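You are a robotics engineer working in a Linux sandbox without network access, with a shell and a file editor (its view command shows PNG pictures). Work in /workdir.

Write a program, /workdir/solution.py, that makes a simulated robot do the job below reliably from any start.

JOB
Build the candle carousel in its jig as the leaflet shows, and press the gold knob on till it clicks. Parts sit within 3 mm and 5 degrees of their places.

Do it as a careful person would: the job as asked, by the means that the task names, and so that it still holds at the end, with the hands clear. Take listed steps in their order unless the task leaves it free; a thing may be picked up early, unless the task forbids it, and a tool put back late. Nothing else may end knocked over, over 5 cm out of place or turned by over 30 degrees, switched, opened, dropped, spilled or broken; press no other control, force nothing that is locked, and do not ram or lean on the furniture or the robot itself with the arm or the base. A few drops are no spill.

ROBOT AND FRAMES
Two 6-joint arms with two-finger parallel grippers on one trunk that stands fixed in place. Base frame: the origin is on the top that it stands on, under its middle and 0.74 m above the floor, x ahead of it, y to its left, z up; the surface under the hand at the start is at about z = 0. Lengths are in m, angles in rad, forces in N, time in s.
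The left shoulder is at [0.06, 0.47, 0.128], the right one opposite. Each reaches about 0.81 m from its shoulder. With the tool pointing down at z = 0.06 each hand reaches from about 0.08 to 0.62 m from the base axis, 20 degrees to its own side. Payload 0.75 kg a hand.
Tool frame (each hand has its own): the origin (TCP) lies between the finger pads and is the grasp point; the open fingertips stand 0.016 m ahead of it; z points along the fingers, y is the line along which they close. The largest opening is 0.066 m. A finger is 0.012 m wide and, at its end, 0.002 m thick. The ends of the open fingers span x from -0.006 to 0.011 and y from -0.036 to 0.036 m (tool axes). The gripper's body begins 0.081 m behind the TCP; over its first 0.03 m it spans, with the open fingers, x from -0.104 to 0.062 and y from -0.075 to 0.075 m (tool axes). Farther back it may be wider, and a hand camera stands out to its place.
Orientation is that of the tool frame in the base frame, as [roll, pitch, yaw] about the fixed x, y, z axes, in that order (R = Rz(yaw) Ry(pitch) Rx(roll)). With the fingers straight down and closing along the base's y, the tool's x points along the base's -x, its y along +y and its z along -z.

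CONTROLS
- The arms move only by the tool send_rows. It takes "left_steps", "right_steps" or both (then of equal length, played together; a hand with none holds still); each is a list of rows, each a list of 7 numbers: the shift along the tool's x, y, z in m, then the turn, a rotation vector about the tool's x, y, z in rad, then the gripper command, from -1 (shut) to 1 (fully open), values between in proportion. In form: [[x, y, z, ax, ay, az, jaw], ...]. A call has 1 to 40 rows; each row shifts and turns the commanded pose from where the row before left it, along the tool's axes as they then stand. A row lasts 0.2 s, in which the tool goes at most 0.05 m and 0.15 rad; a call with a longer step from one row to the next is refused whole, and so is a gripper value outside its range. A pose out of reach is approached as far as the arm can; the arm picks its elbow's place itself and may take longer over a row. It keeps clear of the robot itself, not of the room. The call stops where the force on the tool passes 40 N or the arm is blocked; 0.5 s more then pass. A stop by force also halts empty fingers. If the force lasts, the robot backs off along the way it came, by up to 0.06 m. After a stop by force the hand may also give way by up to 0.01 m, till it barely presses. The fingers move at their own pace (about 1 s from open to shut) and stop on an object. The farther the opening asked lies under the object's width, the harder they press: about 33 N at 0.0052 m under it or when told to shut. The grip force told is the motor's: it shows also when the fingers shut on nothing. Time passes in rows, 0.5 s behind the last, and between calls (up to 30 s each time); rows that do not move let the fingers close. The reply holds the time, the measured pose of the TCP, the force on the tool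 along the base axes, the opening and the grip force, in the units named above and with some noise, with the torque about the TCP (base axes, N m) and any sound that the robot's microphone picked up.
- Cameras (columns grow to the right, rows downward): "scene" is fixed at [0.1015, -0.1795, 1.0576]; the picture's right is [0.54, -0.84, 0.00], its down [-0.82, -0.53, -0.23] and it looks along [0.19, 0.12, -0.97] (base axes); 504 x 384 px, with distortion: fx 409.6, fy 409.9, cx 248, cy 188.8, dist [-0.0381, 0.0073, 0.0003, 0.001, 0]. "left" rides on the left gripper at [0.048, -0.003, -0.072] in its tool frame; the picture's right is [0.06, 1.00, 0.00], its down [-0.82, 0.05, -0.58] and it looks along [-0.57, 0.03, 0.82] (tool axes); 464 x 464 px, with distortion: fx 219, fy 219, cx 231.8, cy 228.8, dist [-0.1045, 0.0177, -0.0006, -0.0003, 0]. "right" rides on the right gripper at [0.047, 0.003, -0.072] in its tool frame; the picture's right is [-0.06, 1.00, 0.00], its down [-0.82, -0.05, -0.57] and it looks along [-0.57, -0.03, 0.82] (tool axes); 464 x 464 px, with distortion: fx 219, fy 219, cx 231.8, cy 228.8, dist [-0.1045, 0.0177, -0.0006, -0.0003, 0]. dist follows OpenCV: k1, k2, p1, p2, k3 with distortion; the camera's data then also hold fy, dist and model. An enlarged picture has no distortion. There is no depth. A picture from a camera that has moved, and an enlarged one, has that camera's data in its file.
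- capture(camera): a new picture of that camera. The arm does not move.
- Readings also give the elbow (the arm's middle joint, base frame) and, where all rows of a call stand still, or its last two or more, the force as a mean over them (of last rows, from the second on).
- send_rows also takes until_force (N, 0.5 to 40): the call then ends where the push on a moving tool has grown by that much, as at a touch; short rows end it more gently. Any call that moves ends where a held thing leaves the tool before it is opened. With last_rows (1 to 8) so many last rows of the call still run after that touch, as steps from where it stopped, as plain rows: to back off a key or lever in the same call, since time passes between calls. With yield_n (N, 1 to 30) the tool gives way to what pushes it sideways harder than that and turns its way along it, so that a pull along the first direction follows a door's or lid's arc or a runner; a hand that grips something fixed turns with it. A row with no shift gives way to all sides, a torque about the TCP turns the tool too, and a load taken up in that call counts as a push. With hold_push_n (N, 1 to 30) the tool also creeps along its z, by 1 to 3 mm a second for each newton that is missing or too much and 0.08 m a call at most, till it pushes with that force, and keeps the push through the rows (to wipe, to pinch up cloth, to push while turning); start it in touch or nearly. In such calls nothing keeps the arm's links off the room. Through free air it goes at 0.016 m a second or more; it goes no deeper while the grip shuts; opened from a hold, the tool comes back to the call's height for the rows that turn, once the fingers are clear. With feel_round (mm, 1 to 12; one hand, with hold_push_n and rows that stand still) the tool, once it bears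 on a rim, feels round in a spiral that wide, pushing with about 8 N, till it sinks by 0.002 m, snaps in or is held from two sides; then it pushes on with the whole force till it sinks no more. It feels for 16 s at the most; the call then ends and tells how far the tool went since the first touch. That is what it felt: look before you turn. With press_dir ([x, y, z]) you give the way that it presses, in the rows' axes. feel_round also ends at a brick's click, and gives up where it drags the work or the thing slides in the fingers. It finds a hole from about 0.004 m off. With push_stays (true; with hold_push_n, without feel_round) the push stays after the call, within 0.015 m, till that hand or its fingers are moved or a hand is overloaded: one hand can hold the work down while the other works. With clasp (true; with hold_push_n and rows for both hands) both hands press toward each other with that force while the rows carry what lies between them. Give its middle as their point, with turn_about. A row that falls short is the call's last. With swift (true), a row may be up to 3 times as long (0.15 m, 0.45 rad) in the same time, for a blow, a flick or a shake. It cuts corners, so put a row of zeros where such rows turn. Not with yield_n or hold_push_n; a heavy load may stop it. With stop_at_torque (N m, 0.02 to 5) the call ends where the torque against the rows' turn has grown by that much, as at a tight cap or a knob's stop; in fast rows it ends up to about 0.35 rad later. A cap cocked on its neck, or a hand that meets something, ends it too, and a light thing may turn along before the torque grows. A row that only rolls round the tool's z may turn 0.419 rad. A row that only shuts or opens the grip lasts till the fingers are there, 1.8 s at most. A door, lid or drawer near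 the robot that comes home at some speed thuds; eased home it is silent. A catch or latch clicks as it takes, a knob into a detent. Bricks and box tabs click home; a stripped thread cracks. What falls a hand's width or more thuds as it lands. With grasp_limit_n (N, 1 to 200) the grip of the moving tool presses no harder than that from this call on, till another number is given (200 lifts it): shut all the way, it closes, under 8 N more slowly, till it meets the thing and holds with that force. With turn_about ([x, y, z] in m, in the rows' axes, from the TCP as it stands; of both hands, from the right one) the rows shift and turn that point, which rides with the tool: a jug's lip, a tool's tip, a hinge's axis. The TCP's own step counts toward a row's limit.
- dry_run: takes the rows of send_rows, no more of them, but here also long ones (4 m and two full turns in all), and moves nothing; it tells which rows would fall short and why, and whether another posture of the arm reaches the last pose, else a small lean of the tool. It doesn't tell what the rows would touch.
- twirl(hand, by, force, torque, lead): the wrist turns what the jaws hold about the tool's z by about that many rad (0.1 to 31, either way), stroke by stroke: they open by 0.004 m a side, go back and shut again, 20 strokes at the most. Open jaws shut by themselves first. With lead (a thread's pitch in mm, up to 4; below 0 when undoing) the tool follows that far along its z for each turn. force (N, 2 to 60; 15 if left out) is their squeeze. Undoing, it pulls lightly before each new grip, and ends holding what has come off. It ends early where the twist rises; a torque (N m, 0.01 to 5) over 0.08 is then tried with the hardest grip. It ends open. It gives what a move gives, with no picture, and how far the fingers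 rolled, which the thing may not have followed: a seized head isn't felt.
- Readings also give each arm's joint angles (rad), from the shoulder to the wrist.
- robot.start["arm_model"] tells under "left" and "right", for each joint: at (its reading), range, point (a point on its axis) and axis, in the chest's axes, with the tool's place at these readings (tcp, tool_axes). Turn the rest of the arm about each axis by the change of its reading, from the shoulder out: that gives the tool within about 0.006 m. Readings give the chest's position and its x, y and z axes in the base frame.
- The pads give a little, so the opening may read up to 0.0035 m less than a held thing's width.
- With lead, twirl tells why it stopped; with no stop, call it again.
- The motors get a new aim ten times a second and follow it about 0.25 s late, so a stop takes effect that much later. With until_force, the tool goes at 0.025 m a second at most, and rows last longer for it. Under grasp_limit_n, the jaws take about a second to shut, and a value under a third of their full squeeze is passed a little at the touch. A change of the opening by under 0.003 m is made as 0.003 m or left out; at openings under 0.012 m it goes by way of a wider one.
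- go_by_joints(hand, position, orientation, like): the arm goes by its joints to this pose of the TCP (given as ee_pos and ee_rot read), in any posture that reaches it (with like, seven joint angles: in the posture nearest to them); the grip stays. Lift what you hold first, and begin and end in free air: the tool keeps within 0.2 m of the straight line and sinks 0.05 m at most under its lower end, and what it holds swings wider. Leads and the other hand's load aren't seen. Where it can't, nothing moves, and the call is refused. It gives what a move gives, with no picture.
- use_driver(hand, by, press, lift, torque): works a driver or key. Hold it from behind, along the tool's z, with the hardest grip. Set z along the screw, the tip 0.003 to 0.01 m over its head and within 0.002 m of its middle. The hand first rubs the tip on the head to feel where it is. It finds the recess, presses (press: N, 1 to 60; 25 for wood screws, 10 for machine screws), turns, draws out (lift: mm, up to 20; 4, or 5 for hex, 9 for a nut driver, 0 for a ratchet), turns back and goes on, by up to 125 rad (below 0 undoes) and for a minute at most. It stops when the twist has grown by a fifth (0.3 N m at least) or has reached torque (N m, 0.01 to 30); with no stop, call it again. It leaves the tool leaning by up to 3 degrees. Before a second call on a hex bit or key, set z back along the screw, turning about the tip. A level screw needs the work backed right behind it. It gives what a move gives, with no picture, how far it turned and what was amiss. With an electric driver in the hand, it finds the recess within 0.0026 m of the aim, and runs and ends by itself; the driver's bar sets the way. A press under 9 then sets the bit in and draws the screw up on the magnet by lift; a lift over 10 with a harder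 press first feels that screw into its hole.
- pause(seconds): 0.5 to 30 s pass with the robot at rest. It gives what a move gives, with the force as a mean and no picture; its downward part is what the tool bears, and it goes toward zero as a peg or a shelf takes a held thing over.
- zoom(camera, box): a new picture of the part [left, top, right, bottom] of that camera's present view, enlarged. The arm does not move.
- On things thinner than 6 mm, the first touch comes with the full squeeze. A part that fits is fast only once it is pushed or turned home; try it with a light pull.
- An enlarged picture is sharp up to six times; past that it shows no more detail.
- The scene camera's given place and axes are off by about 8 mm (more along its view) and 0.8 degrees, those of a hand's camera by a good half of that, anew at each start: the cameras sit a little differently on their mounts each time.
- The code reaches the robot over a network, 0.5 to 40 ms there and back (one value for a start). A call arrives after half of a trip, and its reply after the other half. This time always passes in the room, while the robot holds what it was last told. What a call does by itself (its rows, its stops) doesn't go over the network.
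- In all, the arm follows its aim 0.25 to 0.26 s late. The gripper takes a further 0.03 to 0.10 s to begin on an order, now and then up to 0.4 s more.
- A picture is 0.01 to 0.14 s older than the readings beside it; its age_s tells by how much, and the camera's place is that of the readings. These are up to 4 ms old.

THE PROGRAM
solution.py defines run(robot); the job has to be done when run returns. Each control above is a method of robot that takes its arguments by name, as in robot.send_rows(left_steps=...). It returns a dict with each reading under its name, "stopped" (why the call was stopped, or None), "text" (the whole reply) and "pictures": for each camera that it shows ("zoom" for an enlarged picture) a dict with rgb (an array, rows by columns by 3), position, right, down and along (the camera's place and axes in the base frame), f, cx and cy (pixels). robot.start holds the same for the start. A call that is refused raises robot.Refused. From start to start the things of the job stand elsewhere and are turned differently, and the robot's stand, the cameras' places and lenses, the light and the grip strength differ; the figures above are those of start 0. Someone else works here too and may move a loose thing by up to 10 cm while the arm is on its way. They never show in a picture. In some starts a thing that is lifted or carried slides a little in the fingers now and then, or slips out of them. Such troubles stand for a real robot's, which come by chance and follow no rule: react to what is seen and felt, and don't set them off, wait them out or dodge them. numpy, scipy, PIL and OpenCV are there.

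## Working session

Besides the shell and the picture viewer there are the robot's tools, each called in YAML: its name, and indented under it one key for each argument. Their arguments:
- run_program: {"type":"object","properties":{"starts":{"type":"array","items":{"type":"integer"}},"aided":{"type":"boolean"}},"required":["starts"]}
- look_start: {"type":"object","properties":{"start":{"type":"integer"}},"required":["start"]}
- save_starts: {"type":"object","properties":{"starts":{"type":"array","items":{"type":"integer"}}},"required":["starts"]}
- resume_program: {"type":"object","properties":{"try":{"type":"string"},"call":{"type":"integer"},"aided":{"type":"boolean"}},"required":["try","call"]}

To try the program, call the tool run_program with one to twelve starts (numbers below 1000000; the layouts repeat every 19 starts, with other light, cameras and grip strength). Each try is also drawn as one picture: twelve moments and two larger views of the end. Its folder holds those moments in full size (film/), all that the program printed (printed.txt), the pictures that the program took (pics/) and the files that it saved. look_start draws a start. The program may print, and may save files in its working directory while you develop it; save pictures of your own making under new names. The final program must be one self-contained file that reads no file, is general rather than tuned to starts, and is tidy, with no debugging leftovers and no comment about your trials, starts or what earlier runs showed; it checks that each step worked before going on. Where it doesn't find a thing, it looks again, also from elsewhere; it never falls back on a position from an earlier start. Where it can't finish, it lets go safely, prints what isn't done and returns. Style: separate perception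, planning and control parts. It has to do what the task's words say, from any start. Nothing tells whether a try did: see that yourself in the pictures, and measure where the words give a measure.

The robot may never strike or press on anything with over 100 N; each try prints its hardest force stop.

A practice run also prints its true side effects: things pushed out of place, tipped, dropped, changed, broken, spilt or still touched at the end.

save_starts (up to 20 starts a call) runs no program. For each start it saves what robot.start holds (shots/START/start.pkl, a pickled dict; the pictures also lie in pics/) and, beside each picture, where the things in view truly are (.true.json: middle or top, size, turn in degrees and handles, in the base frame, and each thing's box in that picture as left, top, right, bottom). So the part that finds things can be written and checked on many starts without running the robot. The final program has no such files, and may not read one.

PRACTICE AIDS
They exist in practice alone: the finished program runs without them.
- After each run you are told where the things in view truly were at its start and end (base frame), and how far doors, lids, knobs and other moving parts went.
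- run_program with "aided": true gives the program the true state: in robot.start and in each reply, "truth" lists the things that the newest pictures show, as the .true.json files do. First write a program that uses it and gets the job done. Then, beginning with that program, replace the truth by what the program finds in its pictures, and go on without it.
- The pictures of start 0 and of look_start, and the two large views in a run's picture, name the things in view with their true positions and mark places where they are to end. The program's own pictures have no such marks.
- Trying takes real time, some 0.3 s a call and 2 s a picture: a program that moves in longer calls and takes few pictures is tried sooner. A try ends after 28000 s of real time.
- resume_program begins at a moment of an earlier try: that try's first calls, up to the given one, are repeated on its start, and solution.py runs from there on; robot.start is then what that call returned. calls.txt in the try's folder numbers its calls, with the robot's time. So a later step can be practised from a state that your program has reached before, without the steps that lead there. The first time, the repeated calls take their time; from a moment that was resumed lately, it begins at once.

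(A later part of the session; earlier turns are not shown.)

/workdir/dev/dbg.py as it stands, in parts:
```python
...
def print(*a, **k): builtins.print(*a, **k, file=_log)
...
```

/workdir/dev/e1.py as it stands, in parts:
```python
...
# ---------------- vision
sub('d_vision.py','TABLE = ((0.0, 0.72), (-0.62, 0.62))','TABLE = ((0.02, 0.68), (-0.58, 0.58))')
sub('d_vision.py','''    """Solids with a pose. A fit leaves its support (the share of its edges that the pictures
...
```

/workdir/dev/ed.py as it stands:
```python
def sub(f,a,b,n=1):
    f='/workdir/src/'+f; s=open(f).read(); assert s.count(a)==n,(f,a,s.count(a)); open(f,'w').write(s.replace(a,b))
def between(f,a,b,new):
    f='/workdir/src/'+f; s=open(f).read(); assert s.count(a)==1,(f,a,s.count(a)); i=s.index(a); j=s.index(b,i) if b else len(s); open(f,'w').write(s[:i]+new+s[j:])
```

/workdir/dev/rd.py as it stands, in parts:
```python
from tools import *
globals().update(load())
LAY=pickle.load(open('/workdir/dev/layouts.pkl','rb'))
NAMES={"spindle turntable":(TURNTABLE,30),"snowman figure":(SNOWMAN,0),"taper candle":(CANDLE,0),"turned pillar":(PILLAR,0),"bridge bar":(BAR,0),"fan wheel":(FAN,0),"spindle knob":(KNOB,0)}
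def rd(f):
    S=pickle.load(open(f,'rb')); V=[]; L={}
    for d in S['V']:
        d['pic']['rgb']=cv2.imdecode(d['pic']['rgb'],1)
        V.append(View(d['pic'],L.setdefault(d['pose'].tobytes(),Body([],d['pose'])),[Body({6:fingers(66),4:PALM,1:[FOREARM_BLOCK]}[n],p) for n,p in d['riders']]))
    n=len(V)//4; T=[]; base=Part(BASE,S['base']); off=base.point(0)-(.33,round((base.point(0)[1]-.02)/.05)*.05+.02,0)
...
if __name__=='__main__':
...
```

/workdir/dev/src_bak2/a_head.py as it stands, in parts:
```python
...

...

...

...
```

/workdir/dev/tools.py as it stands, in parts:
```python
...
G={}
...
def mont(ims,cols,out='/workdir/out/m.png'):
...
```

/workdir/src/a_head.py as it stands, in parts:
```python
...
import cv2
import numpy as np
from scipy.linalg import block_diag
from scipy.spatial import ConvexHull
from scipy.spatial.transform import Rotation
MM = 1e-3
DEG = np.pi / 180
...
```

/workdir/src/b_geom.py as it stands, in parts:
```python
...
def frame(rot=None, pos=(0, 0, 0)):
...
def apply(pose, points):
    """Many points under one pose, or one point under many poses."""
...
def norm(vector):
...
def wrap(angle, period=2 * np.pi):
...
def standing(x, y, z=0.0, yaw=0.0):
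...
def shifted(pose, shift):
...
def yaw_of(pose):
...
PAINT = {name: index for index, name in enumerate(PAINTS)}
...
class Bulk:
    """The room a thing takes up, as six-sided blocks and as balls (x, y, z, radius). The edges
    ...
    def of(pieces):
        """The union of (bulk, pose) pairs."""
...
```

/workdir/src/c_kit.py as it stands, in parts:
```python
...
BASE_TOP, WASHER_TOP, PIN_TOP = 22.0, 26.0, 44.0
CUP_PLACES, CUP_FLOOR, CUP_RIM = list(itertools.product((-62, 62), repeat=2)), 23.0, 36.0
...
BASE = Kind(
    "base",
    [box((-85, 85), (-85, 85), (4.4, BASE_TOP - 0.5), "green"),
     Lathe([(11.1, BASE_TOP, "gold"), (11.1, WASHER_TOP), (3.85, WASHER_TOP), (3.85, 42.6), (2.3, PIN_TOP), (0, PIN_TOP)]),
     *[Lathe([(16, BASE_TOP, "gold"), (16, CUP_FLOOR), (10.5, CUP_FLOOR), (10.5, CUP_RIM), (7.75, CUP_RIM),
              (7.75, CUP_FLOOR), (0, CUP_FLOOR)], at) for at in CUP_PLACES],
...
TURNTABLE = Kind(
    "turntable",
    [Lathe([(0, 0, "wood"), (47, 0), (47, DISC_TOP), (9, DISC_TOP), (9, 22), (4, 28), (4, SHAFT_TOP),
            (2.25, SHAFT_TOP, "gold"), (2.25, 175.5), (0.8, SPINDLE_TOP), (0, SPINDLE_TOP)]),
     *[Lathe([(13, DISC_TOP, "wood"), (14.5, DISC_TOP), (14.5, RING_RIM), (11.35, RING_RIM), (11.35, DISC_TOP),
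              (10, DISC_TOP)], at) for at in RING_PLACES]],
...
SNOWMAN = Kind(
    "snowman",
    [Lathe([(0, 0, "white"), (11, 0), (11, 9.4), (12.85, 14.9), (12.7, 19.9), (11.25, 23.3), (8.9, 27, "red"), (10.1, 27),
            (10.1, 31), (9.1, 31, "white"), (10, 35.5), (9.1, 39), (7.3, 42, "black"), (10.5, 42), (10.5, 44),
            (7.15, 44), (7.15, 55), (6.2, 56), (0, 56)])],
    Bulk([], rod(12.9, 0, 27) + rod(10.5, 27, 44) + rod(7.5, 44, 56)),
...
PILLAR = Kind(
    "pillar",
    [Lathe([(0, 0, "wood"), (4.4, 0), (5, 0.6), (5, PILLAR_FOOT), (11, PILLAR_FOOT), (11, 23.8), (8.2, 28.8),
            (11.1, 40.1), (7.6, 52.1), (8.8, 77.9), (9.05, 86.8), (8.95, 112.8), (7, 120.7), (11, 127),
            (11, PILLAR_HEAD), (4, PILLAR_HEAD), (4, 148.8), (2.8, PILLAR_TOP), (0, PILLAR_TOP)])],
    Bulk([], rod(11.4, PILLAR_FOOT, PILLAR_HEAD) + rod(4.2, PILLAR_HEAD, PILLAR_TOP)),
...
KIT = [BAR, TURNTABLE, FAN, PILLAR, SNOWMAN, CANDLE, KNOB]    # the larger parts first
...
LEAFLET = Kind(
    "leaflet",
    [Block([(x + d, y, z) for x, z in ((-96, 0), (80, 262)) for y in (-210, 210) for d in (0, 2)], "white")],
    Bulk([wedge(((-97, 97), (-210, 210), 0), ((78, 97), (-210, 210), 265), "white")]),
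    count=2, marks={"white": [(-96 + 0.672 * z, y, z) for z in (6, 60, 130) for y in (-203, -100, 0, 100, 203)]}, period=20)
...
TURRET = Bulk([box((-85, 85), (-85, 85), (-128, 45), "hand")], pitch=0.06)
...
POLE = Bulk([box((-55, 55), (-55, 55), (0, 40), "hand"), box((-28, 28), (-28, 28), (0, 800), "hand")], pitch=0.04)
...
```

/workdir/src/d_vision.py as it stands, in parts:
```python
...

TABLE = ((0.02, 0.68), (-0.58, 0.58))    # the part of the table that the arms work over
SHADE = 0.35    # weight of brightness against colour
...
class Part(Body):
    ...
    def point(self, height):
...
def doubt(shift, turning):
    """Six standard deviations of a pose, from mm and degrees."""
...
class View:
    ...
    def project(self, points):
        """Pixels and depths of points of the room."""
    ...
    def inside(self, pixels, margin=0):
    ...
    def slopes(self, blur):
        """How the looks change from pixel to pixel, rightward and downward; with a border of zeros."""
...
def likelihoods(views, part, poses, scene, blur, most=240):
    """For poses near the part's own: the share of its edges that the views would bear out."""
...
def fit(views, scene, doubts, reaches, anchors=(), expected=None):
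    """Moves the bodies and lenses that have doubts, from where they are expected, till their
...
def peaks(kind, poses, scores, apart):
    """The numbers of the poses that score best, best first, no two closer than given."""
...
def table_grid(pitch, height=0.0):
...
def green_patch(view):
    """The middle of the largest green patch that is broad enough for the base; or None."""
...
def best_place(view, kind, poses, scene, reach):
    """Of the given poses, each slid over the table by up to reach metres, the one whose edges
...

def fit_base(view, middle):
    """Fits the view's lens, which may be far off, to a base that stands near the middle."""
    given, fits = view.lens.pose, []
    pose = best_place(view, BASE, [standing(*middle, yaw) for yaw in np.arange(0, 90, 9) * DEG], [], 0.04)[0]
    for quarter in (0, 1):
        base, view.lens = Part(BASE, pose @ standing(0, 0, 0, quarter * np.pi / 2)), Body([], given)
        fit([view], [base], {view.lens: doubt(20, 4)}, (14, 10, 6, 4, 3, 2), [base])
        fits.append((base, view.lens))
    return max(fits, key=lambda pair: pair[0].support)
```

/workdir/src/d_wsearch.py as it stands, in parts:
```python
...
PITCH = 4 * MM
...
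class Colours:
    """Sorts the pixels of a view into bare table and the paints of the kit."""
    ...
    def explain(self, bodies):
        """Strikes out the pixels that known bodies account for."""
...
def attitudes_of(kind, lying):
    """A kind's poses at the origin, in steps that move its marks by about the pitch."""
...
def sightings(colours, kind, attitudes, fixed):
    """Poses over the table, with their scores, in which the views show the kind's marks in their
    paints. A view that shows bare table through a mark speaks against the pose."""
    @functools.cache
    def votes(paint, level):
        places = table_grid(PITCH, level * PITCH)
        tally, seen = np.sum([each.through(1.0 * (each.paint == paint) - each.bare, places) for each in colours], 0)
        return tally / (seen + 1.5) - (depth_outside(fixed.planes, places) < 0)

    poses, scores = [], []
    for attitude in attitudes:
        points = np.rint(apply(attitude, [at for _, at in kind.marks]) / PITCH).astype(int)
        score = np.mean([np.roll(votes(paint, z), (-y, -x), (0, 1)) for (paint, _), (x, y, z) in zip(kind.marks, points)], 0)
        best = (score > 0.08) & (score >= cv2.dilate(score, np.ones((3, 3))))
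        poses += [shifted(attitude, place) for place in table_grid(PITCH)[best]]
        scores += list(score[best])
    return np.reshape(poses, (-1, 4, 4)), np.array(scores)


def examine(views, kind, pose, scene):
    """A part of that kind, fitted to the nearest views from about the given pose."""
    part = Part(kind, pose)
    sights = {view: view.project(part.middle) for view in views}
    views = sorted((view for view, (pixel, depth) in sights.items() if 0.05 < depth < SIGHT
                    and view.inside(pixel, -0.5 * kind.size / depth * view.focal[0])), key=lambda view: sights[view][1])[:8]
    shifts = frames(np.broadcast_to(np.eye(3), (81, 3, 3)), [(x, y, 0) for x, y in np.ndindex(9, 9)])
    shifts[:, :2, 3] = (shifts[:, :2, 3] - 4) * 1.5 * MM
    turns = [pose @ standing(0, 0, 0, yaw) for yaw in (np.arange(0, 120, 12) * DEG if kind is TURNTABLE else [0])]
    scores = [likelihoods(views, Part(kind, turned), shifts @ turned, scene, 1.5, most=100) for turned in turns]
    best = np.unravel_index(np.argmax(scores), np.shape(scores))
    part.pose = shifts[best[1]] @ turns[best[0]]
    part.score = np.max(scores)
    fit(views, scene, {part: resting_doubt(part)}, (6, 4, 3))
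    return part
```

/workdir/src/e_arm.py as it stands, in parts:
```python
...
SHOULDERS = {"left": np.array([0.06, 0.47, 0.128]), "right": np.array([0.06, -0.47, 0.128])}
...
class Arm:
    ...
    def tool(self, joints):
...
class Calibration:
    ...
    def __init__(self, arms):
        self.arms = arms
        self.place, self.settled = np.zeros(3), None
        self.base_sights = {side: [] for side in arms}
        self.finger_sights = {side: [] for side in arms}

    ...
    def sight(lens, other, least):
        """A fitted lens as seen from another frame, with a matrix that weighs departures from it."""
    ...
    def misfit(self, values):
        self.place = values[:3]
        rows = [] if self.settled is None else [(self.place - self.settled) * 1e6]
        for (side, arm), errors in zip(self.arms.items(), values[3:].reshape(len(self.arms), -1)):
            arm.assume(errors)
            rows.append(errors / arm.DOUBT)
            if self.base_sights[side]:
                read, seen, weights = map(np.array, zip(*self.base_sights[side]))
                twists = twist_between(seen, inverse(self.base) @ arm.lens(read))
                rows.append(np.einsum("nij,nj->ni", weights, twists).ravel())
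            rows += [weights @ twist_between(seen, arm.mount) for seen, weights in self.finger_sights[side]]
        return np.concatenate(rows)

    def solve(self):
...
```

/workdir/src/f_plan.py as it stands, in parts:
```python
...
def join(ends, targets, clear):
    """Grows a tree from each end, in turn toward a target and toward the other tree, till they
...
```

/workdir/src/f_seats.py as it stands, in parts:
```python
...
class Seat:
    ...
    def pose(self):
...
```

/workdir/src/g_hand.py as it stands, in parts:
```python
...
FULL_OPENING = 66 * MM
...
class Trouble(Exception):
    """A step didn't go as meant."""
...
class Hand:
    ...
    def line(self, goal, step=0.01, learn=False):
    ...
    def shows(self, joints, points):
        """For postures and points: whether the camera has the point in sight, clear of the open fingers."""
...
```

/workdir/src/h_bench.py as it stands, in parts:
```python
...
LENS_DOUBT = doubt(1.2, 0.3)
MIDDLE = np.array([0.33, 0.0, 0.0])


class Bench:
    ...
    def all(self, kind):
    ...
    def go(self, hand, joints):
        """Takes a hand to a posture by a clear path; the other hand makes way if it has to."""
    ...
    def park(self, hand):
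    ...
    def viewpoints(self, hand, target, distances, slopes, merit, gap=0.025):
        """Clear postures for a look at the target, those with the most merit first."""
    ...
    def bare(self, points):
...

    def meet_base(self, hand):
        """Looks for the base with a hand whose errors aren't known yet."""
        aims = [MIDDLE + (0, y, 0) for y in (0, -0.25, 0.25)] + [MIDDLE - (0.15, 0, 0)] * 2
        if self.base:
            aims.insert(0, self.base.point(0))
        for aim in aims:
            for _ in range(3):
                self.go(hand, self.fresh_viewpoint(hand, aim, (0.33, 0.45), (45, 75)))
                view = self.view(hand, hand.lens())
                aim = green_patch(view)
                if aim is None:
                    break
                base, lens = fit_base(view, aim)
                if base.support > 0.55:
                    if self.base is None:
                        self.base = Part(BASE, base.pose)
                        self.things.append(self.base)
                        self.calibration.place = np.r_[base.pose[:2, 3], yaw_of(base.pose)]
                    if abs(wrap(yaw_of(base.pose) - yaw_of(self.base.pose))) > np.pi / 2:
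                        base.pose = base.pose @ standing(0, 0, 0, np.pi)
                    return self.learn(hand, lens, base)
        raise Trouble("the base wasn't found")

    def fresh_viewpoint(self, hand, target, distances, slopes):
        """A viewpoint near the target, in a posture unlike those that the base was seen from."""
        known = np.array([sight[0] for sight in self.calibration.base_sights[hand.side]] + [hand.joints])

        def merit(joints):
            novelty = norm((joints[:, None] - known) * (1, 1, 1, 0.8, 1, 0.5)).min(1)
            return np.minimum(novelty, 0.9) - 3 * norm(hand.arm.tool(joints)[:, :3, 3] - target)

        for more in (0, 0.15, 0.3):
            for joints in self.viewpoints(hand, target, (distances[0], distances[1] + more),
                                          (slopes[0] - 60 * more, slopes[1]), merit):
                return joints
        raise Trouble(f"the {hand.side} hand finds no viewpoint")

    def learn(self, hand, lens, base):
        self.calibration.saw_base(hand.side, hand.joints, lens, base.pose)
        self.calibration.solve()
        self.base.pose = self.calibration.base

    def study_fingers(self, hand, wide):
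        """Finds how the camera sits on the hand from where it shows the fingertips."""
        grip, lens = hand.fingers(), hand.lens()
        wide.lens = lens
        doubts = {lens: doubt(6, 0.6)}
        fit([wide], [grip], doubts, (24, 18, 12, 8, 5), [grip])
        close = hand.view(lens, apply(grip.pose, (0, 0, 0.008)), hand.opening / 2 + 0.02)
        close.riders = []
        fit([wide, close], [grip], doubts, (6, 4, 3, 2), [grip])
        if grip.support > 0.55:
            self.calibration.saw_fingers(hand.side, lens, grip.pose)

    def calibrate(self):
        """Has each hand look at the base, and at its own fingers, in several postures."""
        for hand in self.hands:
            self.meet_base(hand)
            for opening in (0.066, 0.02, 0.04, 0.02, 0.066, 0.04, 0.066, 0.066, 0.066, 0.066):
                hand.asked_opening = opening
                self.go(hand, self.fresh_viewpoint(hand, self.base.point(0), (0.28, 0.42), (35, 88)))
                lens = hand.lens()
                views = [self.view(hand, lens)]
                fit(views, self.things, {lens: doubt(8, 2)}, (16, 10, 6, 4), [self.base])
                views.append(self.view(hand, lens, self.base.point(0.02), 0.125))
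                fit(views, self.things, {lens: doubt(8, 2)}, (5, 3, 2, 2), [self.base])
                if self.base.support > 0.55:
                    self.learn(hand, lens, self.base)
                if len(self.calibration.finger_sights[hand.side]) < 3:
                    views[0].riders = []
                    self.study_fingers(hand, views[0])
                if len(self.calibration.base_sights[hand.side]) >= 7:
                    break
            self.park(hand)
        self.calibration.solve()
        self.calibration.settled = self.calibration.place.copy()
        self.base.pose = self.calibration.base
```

View /workdir/out/m.png

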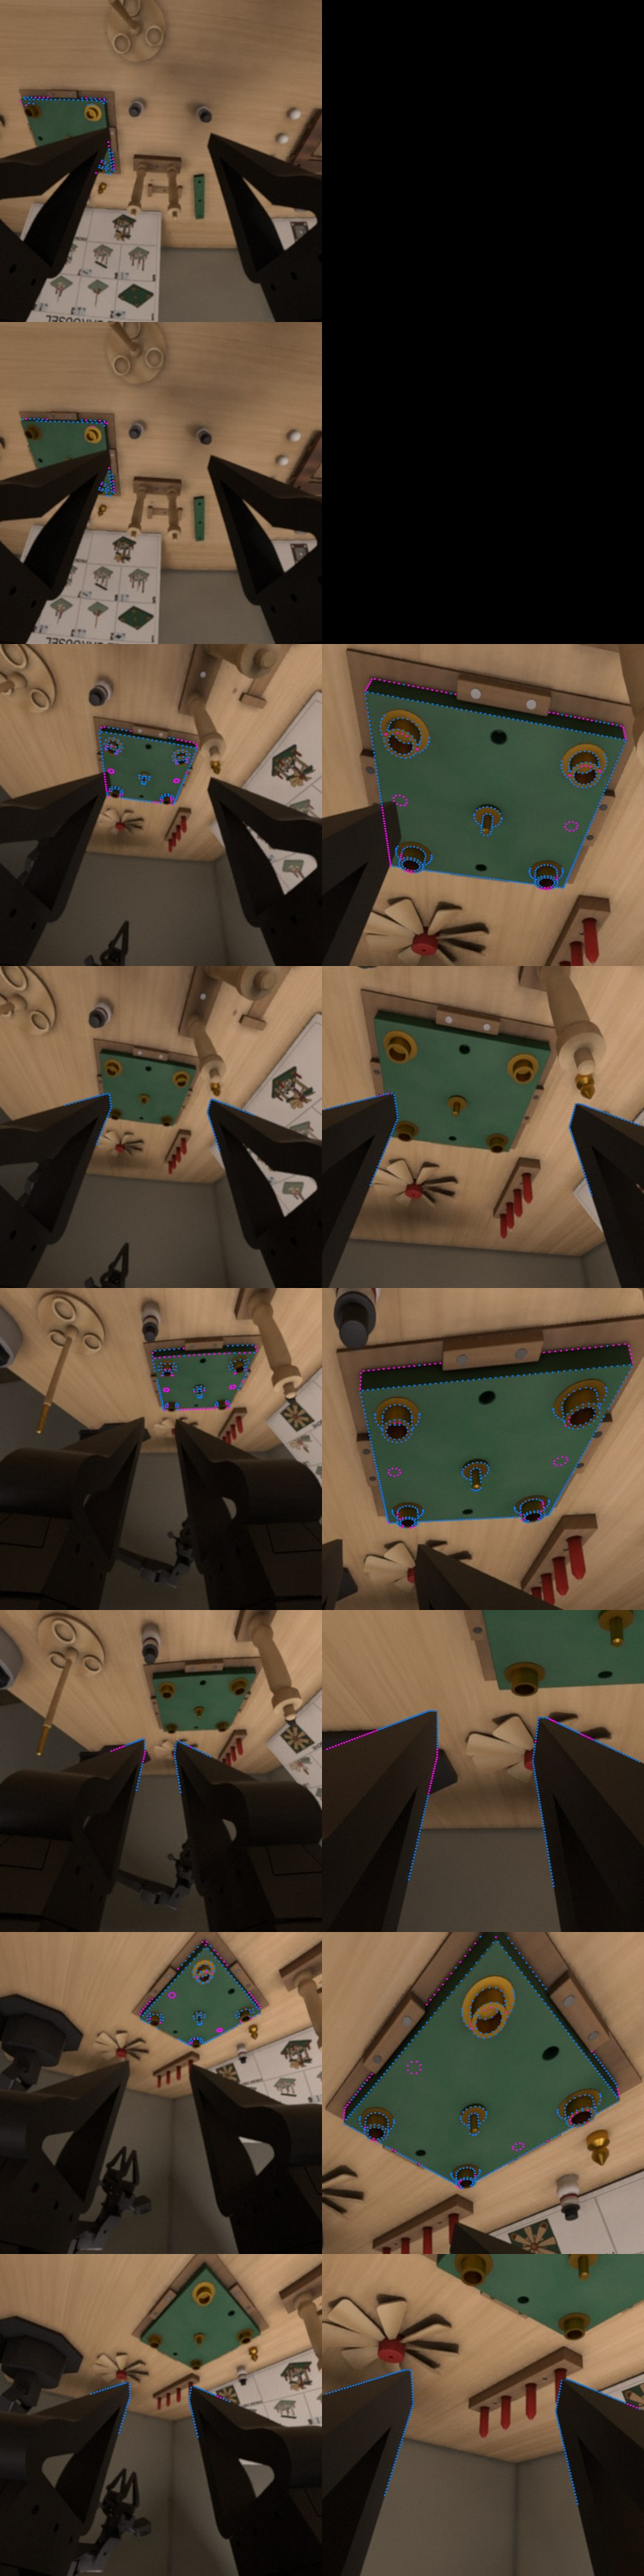

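```bash
cd /workdir/dev; grep -n "settled\|\.learn(" ../src/*.py; python3 - <<'E'
from ed import *
between('d_vision.py','def fit_base(',None,'''def fit_base(view, middle):
    """The base that stands near the middle, up to quarter turns. The view's lens, which may be far off, is fitted to it."""
    base = Part(BASE, best_place(view, BASE, [standing(*middle, yaw) for yaw in np.arange(0, 90, 9) * DEG], [], 0.04)[0])
    fit([view], [base], {view.lens: doubt(20, 4)}, (14, 10, 6, 4, 3, 2), [base])
    return base
''')
sub('e_arm.py','self.place, self.settled = np.zeros(3), None','self.place = np.zeros(3)')
sub('e_arm.py','''        rows = [] if self.settled is None else [(self.place - self.settled) * 1e6]
''','''        rows = []
''')
between('h_bench.py','    def meet_base(','    def learn(','''    def meet_base(self, hand):
        """Looks for the base with a hand whose errors aren't known yet."""
        self.calibration.base_sights[hand.side] = []
        aims = [MIDDLE + (0, y, 0) for y in (0, -0.25, 0.25)] + [MIDDLE - (0.15, 0, 0)] * 2
        for aim in [self.base.point(0)] + aims if self.base else aims:
            for _ in range(4):
                self.go(hand, self.fresh_viewpoint(hand, aim, (0.33, 0.45), (45, 75)))
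                view = self.view(hand, hand.lens())
                if (aim := green_patch(view)) is None:
                    break
                base = fit_base(view, aim)
                if base.support > 0.55 and hand.shows(hand.joints[None], apply(base.pose, BASE_CORNERS)).all():
                    if self.base is None:
                        self.base = Part(BASE, base.pose)
                        self.things.append(self.base)
                        self.calibration.place = np.r_[base.pose[:2, 3], yaw_of(base.pose)]
                    apart = yaw_of(self.base.pose) - yaw_of(base.pose)
                    base.pose = base.pose @ standing(0, 0, 0, apart - wrap(apart, np.pi / 2))
                    return self.learn(hand, view.lens, base)
        raise Trouble("the base wasn't found")

    def fresh_viewpoint(self, hand, target, distances, slopes):
        """A viewpoint for a base at the target, in a posture unlike those that it was seen from."""
        known = np.array([sight[0] for sight in self.calibration.base_sights[hand.side]] + [hand.joints])

        def merit(joints):
            novelty = norm((joints[:, None] - known) * (1, 1, 1, 0.8, 1, 0.5)).min(1)
            return (np.minimum(novelty, 0.9) - 3 * norm(hand.arm.tool(joints)[:, :3, 3] - target)
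                    + 0.8 * hand.shows(joints, target + 1.3 * BASE_CORNERS).mean(1))

        for more in (0, 0.15, 0.3):
            for joints in self.viewpoints(hand, target, (distances[0], distances[1] + more),
                                          (slopes[0] - 60 * more, slopes[1]), merit):
                return joints
        raise Trouble(f"the {hand.side} hand finds no viewpoint")

''')
between('h_bench.py','    def calibrate(',None,'''    def study_base(self, hand):
        """Looks at the base from a new posture. Tells how much better it would fit the pictures
        turned by a quarter, which moves only the holes for the pillars."""
        self.go(hand, self.fresh_viewpoint(hand, self.base.point(0), (0.28, 0.42), (35, 88)))
        lens = hand.lens()
        views = [self.view(hand, lens)]
        fit(views, self.things, {lens: doubt(8, 2)}, (16, 10, 6, 4), [self.base])
        views.append(self.view(hand, lens, self.base.point(0.02), 0.125))
        fit(views, self.things, {lens: doubt(8, 2)}, (5, 3, 2, 2), [self.base])
        poses = [self.base.pose @ standing(0, 0, 0, yaw) for yaw in (0, np.pi / 2)]
        as_is, turned = (likelihoods(views, Part(BASE, pose), pose[None], [], 1.0, most=2000)[0] for pose in poses)
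        if self.base.support > 0.55:
            self.learn(hand, lens, self.base)
        elif len(self.calibration.base_sights[hand.side]) < 3:
            self.meet_base(hand)
            return 0.0
        if len(self.calibration.finger_sights[hand.side]) < 3:
            self.study_fingers(hand, views[0])
        return turned - as_is

    def calibrate(self):
        """Has each hand look at the base, and at its own fingers, in several postures."""
        for_turning = 0.0
        for hand in self.hands:
            self.meet_base(hand)
            for opening in (0.066, 0.02, 0.04) * 6:
                hand.asked_opening = opening if len(self.calibration.finger_sights[hand.side]) < 3 else FULL_OPENING
                for_turning += self.study_base(hand)
                if len(self.calibration.base_sights[hand.side]) >= 7:
                    break
            else:
                raise Trouble(f"the {hand.side} hand's camera doesn't show the base well")
            hand.asked_opening = FULL_OPENING
            self.park(hand)
        self.calibration.solve()
        self.base.pose = self.calibration.base @ standing(0, 0, 0, np.pi / 2 * (for_turning > 0))
        print("turning", for_turning, self.base.pose[:2, 3], yaw_of(self.base.pose) / DEG)
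''')
sub('h_bench.py','''        wide.lens = lens
''','''        wide.lens, wide.riders = lens, []
''')
sub('h_bench.py','''MIDDLE = np.array([0.33, 0.0, 0.0])
''','''MIDDLE = np.array([0.33, 0.0, 0.0])
BASE_CORNERS = np.array([(x, y, BASE_TOP) for x, y in CUP_PLACES]) * MM
''')
E
(python3 z9.py 4 7 > /tmp/a.txt & python3 z9.py 7 10 > /tmp/b.txt; wait; cat /tmp/a.txt /tmp/b.txt | grep -v "can\|kno\|fan")
```

```text
../src/e_arm.py:112:        self.place, self.settled = np.zeros(3), None
../src/e_arm.py:135:        rows = [] if self.settled is None else [(self.place - self.settled) * 1e6]
../src/h_bench.py:139:                    return self.learn(hand, lens, base)
../src/h_bench.py:186:                    self.learn(hand, lens, self.base)
../src/h_bench.py:194:        self.calibration.settled = self.calibration.place.copy()
025_start17 10 11s
  lea 1s 59/47/56[ 0.64 -0.04]7 54/5/24[ 0.03 -0.04]1 31/8/12[0.02 0.19]-7 30/-3/3[0.67 0.18]-11
  bar 1s #0 57/66/96[2] 44/22/96[2] 41/21/51
  tur 2s #0 53/37/73[1] 41/0/8 41/3/7
  pil 1s #4 #8 71/-7/6 71/-3/12 70/-2/9 69/6/6
  sno 1s #6 #0 #1 50/61/76[1] 50/59/65[1] 44/1/6 44/5/15 44/-2/4
025_start18 10 7s
  lea 1s 63/51/50[ 0.67 -0.13]2 60/11/32[ 0.02 -0.11]0 34/4/33[0.66 0.09]2 31/-6/4[ 0.45 -0.09]-4
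  bar 0s --
  tur 6s #2 42/-0/10 41/-0/11 39/33/54[1]
  pil 1s #20 #29 65/2/11 65/-1/10 64/-9/5 64/-5/12
  sno 1s #1 #8 #0 60/57/62[1] 50/46/55[1] 48/5/9 46/-1/9 44/10/10
025_start2/ 10 6s
  lea 1s 66/49/59[ 0.68 -0.02]-0 65/5/24[ 0.02 -0.02]0 36/28/3[ 0.68 -0.21]1 35/15/29[ 0.02 -0.23]0
  bar 2s #0 58/60/70[2] 43/22/65[2] 39/19/43
  tur 7s #0 46/39/59[3] 38/-1/11 38/-3/6
  pil 2s #3 #5 67/-4/9 66/1/14 64/3/15 61/19/42[3]
  sno 1s #0 #2 #1 52/55/55[2] 50/57/68[3] 48/55/68[3] 46/0/8 46/3/17
025_start4/ 10 11s
  lea 1s 62/12/31[ 0.03 -0.18]0 56/42/47[ 0.68 -0.18]-0 34/-4/2[ 0.02 -0.38]2 33/25/3[ 0.68 -0.39]-1
  bar 1s #0 66/68/97[0] 51/40/57 46/41/97[0]
  tur 4s -- 42/-5/7 37/-3/9 35/1/12
  pil 1s #0 #1 66/23/50[1] 65/26/56[1] 61/-6/13 60/2/7
  sno 2s #0 #1 -- 50/57/72[1] 46/54/66[1] 44/3/14 40/4/4 40/1/3
025_start7/ 10 10s
  lea 1s 59/55/67[ 0.67 -0.07]1 56/7/22[ 0.03 -0.07]0 25/31/24[ 0.68 -0.27]1 23/19/43[ 0.03 -0.27]1
  bar 1s #0 64/63/62[1] 44/21/55[1] 42/38/41
  tur 5s #2 40/-1/7 38/-3/8 36/34/67[1]
  pil 2s #0 #3 58/25/55[2] 58/2/9 58/-11/0 55/29/52[1]
  sno 2s #3 #0 #1 62/52/70[1] 55/62/75[1] 55/1/7 52/52/68[2] 51/3/8
025_start9/ 10 8s
  lea 1s 68/37/57[0.65 0.03]5 66/12/32[0.03 0.02]0 34/20/35[0.03 0.23]-1 33/9/5[ 0.68 -0.16]-5
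  bar 1s #0 58/68/98[3] 37/17/98[3] 37/33/98[3]
  tur 6s #0 61/35/70[1] 41/-2/10 39/-4/10
  pil 1s #0 #4 65/8/54[2] 61/3/5 60/-7/9 60/-6/11
  sno 1s #2 #1 #0 55/53/65[1] 52/59/78[2] 51/52/72[1] 40/1/4 40/-2/2
```

```bash
cd /workdir/dev; python3 - <<'E'
from ed import *
between('d_wsearch.py','    poses, scores = [], []','def examine(','''    poses, scores = [], []
    for attitude in attitudes:
        points = np.rint(apply(attitude, [at for _, at in kind.marks]) / PITCH).astype(int)
        score = np.mean([scipy.ndimage.shift(votes(paint, z), (-y, -x), order=0)
                         for (paint, _), (x, y, z) in zip(kind.marks, points)], 0)
        peak = (score > 0.08) & (score >= cv2.dilate(score, np.ones((3, 3))))
        poses += [shifted(attitude, place) for place in table_grid(PITCH)[peak]]
        scores += list((score - KK[0] * cv2.GaussianBlur(score, (0, 0), KK[1]))[peak])
    return np.reshape(poses, (-1, 4, 4)), np.array(scores)


''')
sub('a_head.py','import numpy as np\n','import numpy as np\nimport scipy.ndimage\n')
sub('d_vision.py','TABLE = ((0.02, 0.68), (-0.58, 0.58))','TABLE = ((0.02, 0.72), (-0.58, 0.58))')
E
cat > z10.py <<'E'
from rd import *
for f in sorted(glob.glob('/workdir/runs/025*/round.pkl'))[int(sys.argv[1]):int(sys.argv[2])]:
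    if 'start15' in f: continue
    S,base,W,Z,T=rd(f); t=time.time(); C=[Colours(v) for v in W]
    for c in C: c.explain([base])
    F=[(POLE,frame())]+[(TURRET,frame(pos=p)) for p in SHOULDERS.values()]; scene=[base]; out=[]
    for kind in [LEAFLET]+KIT:
        if kind in (LEAFLET,TURNTABLE,PILLAR,SNOWMAN):
          for kk in ((0,3),(.7,3),(1,3),(.7,6))[:1 if kind is LEAFLET else 9]:
            G['KK']=kk
            poses,scores=sightings(C,kind,attitudes_of(kind,False),Bulk.of(F))
            P=list(itertools.islice(peaks(kind,poses,scores,.2 if kind is LEAFLET else .015),40))
            for q in T:
                if q.kind is kind:
                    r=[k for k,i in enumerate(P) if norm(Part(kind,poses[i]).middle-q.middle)<.010]
                    out.append(f"{r[0]}" if r else '--')
            out.append(',')
          if kind is LEAFLET: p=Part(kind,poses[P[0]]); F.append((kind.bulk,p.pose)); scene.append(p)
          out.append('|')
        scene+=[q for q in T if q.kind is kind]
        for c in C: c.explain([q for q in scene if q.kind is kind])
    print(f[14:25],' '.join(out))
E
(python3 z10.py 0 5 > /tmp/a.txt & python3 z10.py 5 10 > /tmp/b.txt; wait; cat /tmp/a.txt /tmp/b.txt)
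```

```text
025_start0/ , | 0 , 0 , 0 , 0 , | 1 0 , 4 3 , 17 15 , 1 0 , | 1 2 0 , 14 23 9 , 30 32 22 , 8 11 0 , |
025_start1/ , | 1 , 5 , 9 , 0 , | 0 1 , 1 2 , 15 22 , 0 2 , | 11 0 2 , 37 3 10 , 39 22 33 , 14 0 3 , |
025_start13 , | 0 , 1 , 3 , 0 , | 0 5 , 15 19 , 27 28 , 4 8 , | 2 3 0 , 21 19 4 , 34 31 15 , 6 5 0 , |
025_start17 , | 0 , 1 , 3 , 1 , | 4 8 , 3 16 , 20 -- , 1 8 , | 8 0 1 , 27 7 5 , -- -- 30 , 5 4 0 , |
025_start18 , | 3 , 0 , 4 , 0 , | 11 -- , 9 -- , 23 -- , 1 -- , | 1 8 0 , 16 27 7 , 28 36 25 , 9 8 1 , |
025_start2/ , | 0 , 5 , 7 , 0 , | 3 -- , 9 11 , 20 19 , 2 -- , | 0 2 1 , 16 15 17 , 33 30 31 , 2 4 3 , |
025_start4/ , | 0 , 0 , 3 , 0 , | 0 1 , 1 3 , 4 8 , 0 1 , | 1 3 0 , 15 20 13 , 25 27 24 , 2 6 3 , |
025_start7/ , | 2 , 2 , 5 , 2 , | 1 3 , 7 10 , 17 20 , 3 8 , | 3 0 1 , 16 2 7 , -- 16 32 , 4 0 1 , |
025_start9/ , | 0 , 0 , 0 , 0 , | -- 4 , -- 19 , -- 35 , -- 13 , | 4 3 0 , 11 12 8 , 29 31 23 , 4 2 3 , |
```

```bash
cd /workdir/dev; cat > z11.py <<'E'
from rd import *
G['KK']=(0,3); ims=[]
for n in sys.argv[1:]:
    S,base,W,Z,T=rd(f'/workdir/runs/025_start{n}/round.pkl'); C=[Colours(v) for v in W]
    for c in C: c.explain([base])
    F=[(POLE,frame())]+[(TURRET,frame(pos=p)) for p in SHOULDERS.values()]; scene=[base]; M=[]
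    for kind in [LEAFLET]+KIT:
        poses,scores=sightings(C,kind,attitudes_of(kind,False),Bulk.of(F))
        P=list(itertools.islice(peaks(kind,poses,scores,.2 if kind is LEAFLET else .015),10))
        if kind is LEAFLET: p=Part(kind,poses[P[0]]); F.append((kind.bulk,p.pose)); scene.append(p)
        if kind in (PILLAR,SNOWMAN): M+=[(kind,poses[i]) for i in P]
        scene+=[q for q in T if q.kind is kind]
        for c in C: c.explain([q for q in scene if q.kind is kind]) if kind is not PILLAR else 0
    pal=np.zeros((12,3),np.uint8)+128
    for nm,c in dict(wood=(40,90,160),green=(0,160,0),gold=(0,220,255),red=(0,0,255),white=(255,255,255),black=(0,0,0)).items(): pal[PAINT[nm]]=c
    for c in C[:8]:
        im=np.where(c.free[...,None],np.where(c.bare[...,None],np.uint8([200,220,240]),pal[c.paint]),np.uint8([90,0,0])).copy()
        for k,p in M:
            px,d=c.view.project(apply(p,[(0,0,0),(0,0,k.height)]))
            if d.min()>.05: cv2.line(im,*[tuple(map(int,x)) for x in px],(255,0,255) if k is PILLAR else (255,255,0),1)
        ims.append(im)
mont(ims,4)
E
python3 z11.py 18
```

```text
(no output)
```

View /workdir/out/m.png

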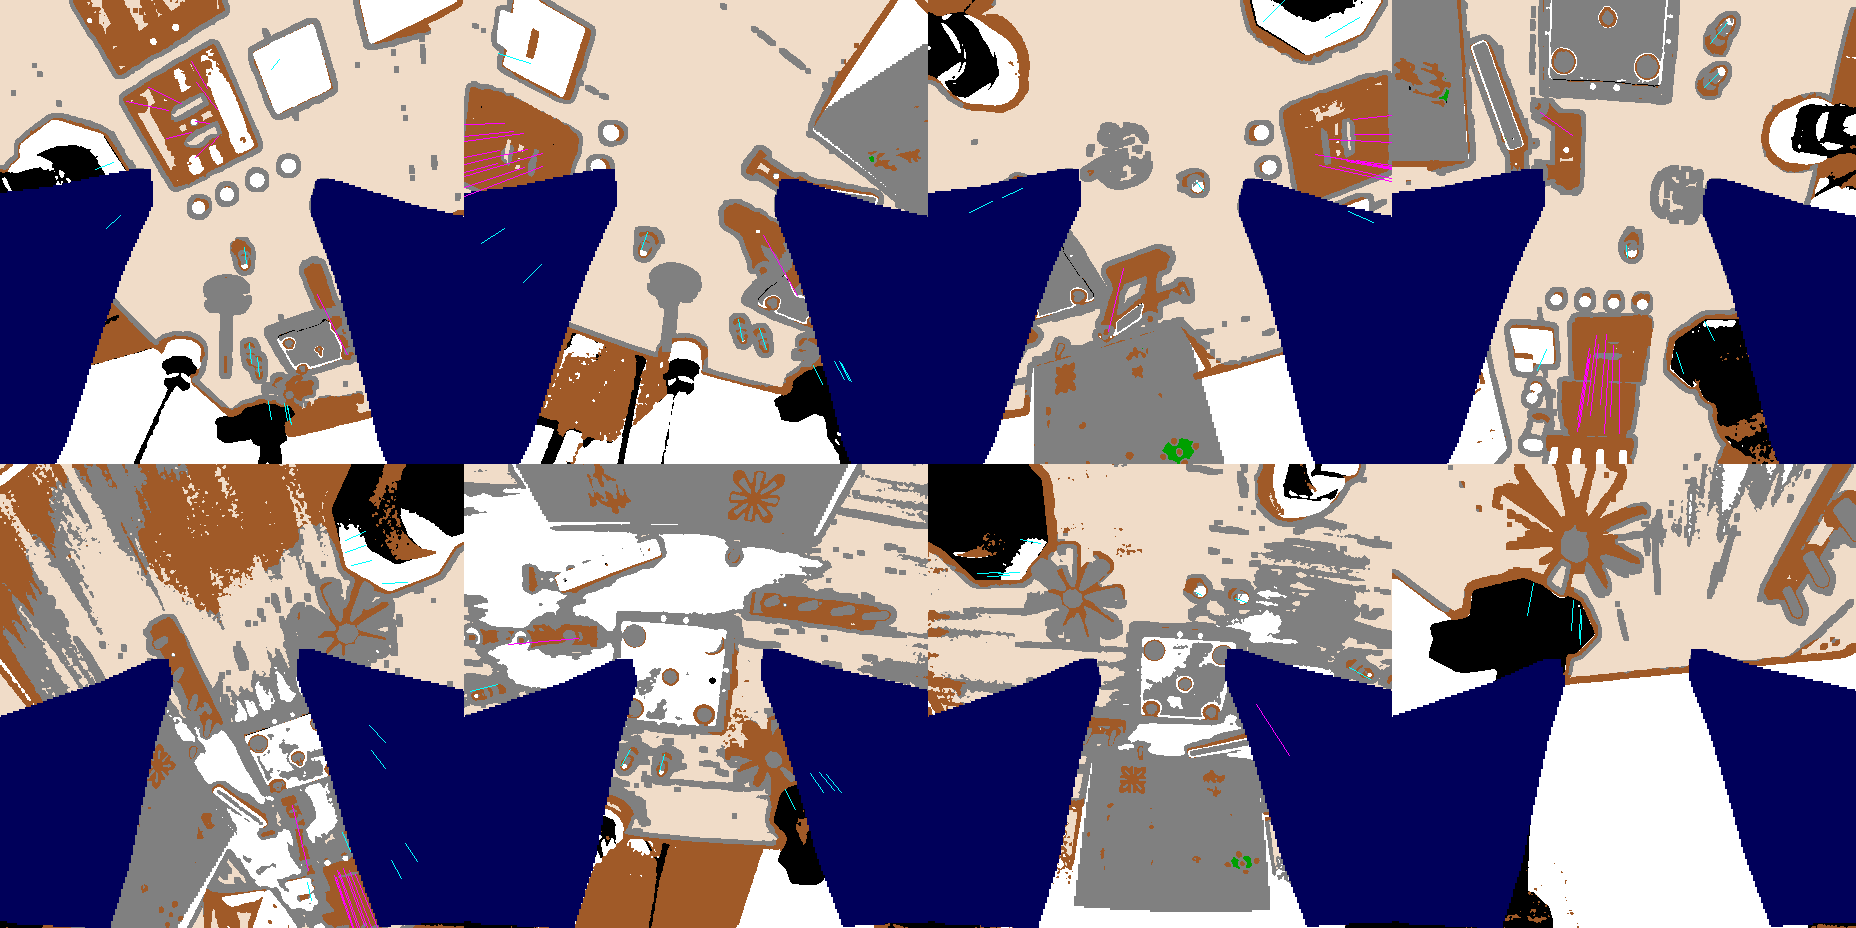

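```bash
cd /workdir/dev; cat > z12.py <<'E'
from rd import *
S,base,W,Z,T=rd('/workdir/runs/025_start18/round.pkl'); ims=[]
for v in W:
    for sh in SHOULDERS.values():
        c=sh*(1,1,0)
        px,d=v.project(c)
        if d>.1 and v.inside(px,-10) and px[1]<220:
            im=cv2.resize((v.rgb*1.8).clip(0,255).astype(np.uint8)[...,::-1],None,fx=1.5,fy=1.5).copy()
            for r,z,col in ((.104,0,(0,255,0)),(.085,.173,(0,0,255))):
                a=np.arange(8)*np.pi/4+np.pi/8
                P=c+np.c_[np.cos(a)*r/np.cos(np.pi/8),np.sin(a)*r/np.cos(np.pi/8),0*a+z]
                cv2.polylines(im,[(v.project(P)[0]*1.5).astype(np.int32)],True,col,1)
            ims.append(im[:360])
mont(ims[:4],2)
E
python3 z12.py
```

```text
(no output)
```

View /workdir/out/m.png

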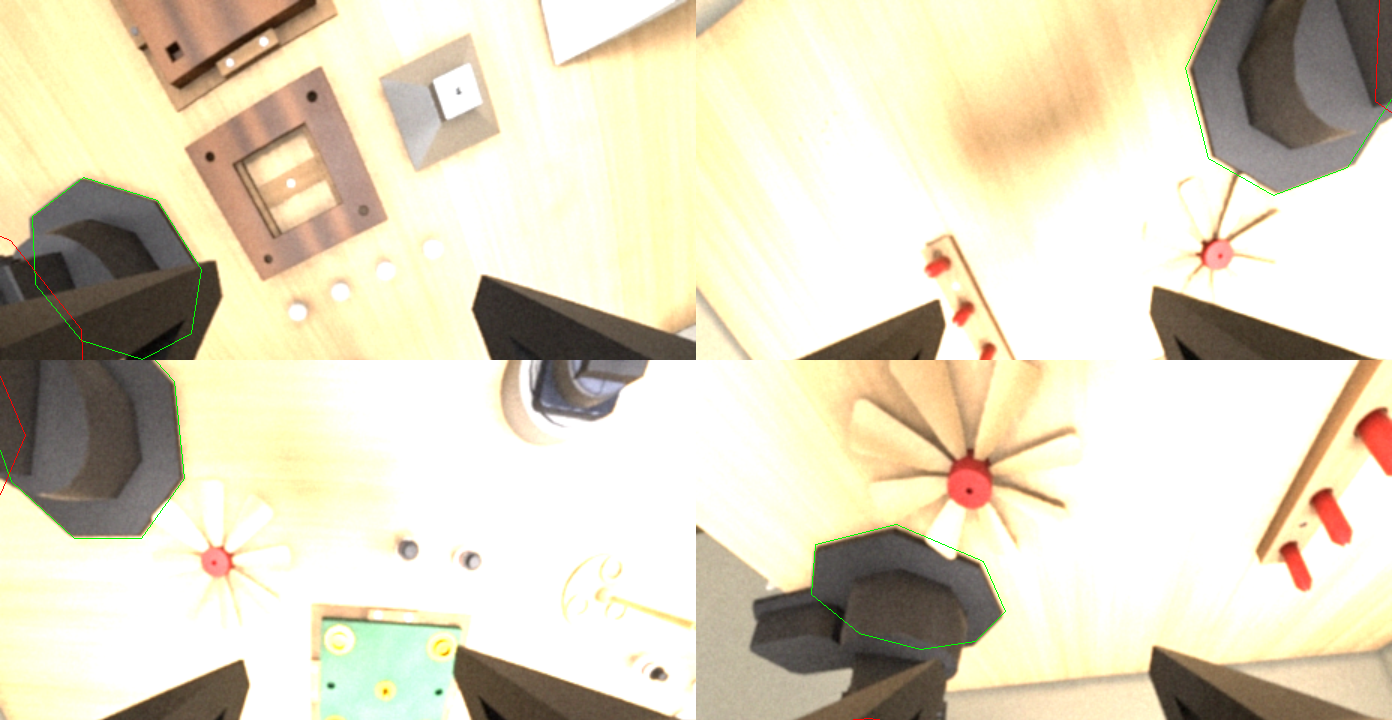

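```bash
cd /workdir/runs; awk '/===== fan/{f=1} f' 023_start0/log.txt | grep -v "lens" | cut -c1-140 | head -24; awk '/===== fan/{f=1} f' 023_start0/log.txt | grep "observe" | cut -c1-60 | head -8; for k in turntable snowman candle pillar bar fan knob; do echo -n "$k held: "; cat 023_start*/log.txt 022*/log.txt | grep "observe: $k" | awk '{print $5}' | sort -n | awk '{a[NR]=$1} END{print NR, a[1],a[int(NR*.03)+1],a[int(NR*.1)+1],a[int(NR/2)+1],a[NR]}' | tr '\n' ' '; echo -n " inspect: "; cat 023_start*/log.txt 022*/log.txt | grep "inspect: $k" | awk '{print $5}' | sort -n | awk '{a[NR]=$1} END{print NR, a[1],a[int(NR*.03)+1],a[int(NR*.1)+1],a[int(NR/2)+1],a[NR]}'; done; ls 023_start0/*.pkl | head -3
```

```text
===== fan right 35.0 34.77394566336507 Seat 1232.3
TEXT zoom {'1.26 times; it has an f, cx and cy of its own'} [] None None
  fit 155 inspect: fan 0.74 [-0.17  1.28  0.51 -0.02 -0.01  0.01]
TEXT zoom {'1.25 times; it has an f, cx and cy of its own'} [] None None
  fit 156 inspect: fan 0.73 [-0.15 -0.1  -0.31  0.02  0.05  0.01]
TEXT zoom {'1.08 times; it has an f, cx and cy of its own'} [] None None
  fit 157 inspect: fan 0.75 [ 0.39 -0.11 -0.39  0.03  0.03  0.  ]
reached [ 1.03  0.03  0.88 -0.07 -0.03 -0.15]
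gripped fan right 0.03
TEXT zoom {'2.07 times; it has an f, cx and cy of its own'} [] None None
slid [-1.13  3.38 -3.41  7.12  2.37  0.05] 0.2002202768724347 0.11478399096659828
  fit 158 observe: fan 0.51 [2.36 3.47 2.37 4.06 1.21 0.  ]
TEXT zoom {'3.70 times; it has an f, cx and cy of its own'} [] None None
watch [-0.64 -0.14 59.68] lean [0.52 1.56] [ 0.65 59.68] 0.41 [-0.2, 0.0, 0.8] 0.03
TEXT zoom {'3.59 times; it has an f, cx and cy of its own'} [] None None
watch [ 0.49 -2.65 40.4 ] lean [0.59 1.52] [ 2.7 40.4] 0.48 [0.0, -0.4, 1.4] 0.03
TEXT zoom {'1.89 times; it has an f, cx and cy of its own'} [] None None
TEXT zoom {'3.55 times; it has an f, cx and cy of its own'} [] None None
watch [ 0.42 -0.64 39.5 ] lean [-0.05  0.09] [ 0.77 39.5 ] 0.47 [0.5, 1.2, 2.2] 0.03
enter 36.0
TEXT zoom {'1.88 times; it has an f, cx and cy of its own'} [] None None
TEXT zoom {'3.50 times; it has an f, cx and cy of its own'} [] None None
watch [ 0.19  1.06 32.88] lean [-0.18 -0.68] [ 1.08 32.88] 0.46 [1.3, 0.6, 5.1] 0.03
TEXT zoom {'3.39 times; it has an f, cx and cy of its own'} [] None None
  fit 158 observe: fan 0.51 [2.36 3.47 2.37 4.06 1.21 0.  ]
  fit 159 observe: fan 0.41 [-0.11 -1.09  2.53 -1.05  0.55 -
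  fit 160 observe: fan 0.48 [-0.98 -2.    0.89 -1.39  0.79 -
  fit 161 observe: fan 0.47 [-0.43 -0.54  0.05 -0.27  0.39 -
  fit 162 observe: fan 0.46 [0.34 0.28 0.34 0.47 0.25 0.01];
  fit 163 observe: fan 0.35 [-2.22 -2.54  1.19  2.1  -0.43  
  fit 164 observe: fan 0.44 [ 0.78 -0.52 -0.31 -4.53  0.71 -
  fit 165 observe: fan 0.47 [-0.31 -0.47  0.12 -0.94  0.03  
turntable held: 103 0.13 0.59 0.69 0.83 0.91  inspect: 55 0.07 0.59 0.65 0.74 0.78
snowman held: 320 0.36 0.46 0.52 0.65 0.88  inspect: 138 0.50 0.58 0.63 0.70 0.80
candle held: 469 0.44 0.63 0.69 0.84 0.98  inspect: 183 0.82 0.85 0.86 0.90 0.97
pillar held: 202 0.46 0.59 0.65 0.77 0.92  inspect: 78 0.56 0.57 0.63 0.75 0.87
bar held: 231 0.66 0.71 0.83 0.90 1.00  inspect: 48 0.91 0.94 0.96 0.98 0.99
fan held: 57 0.35 0.41 0.47 0.87 0.95  inspect: 31 0.00 0.00 0.67 0.74 0.87
knob held: 149 0.53 0.63 0.65 0.71 0.86  inspect: 42 0.62 0.63 0.68 0.77 0.87
023_start0/fits.pkl
023_start0/sends.pkl
023_start0/survey.pkl
```

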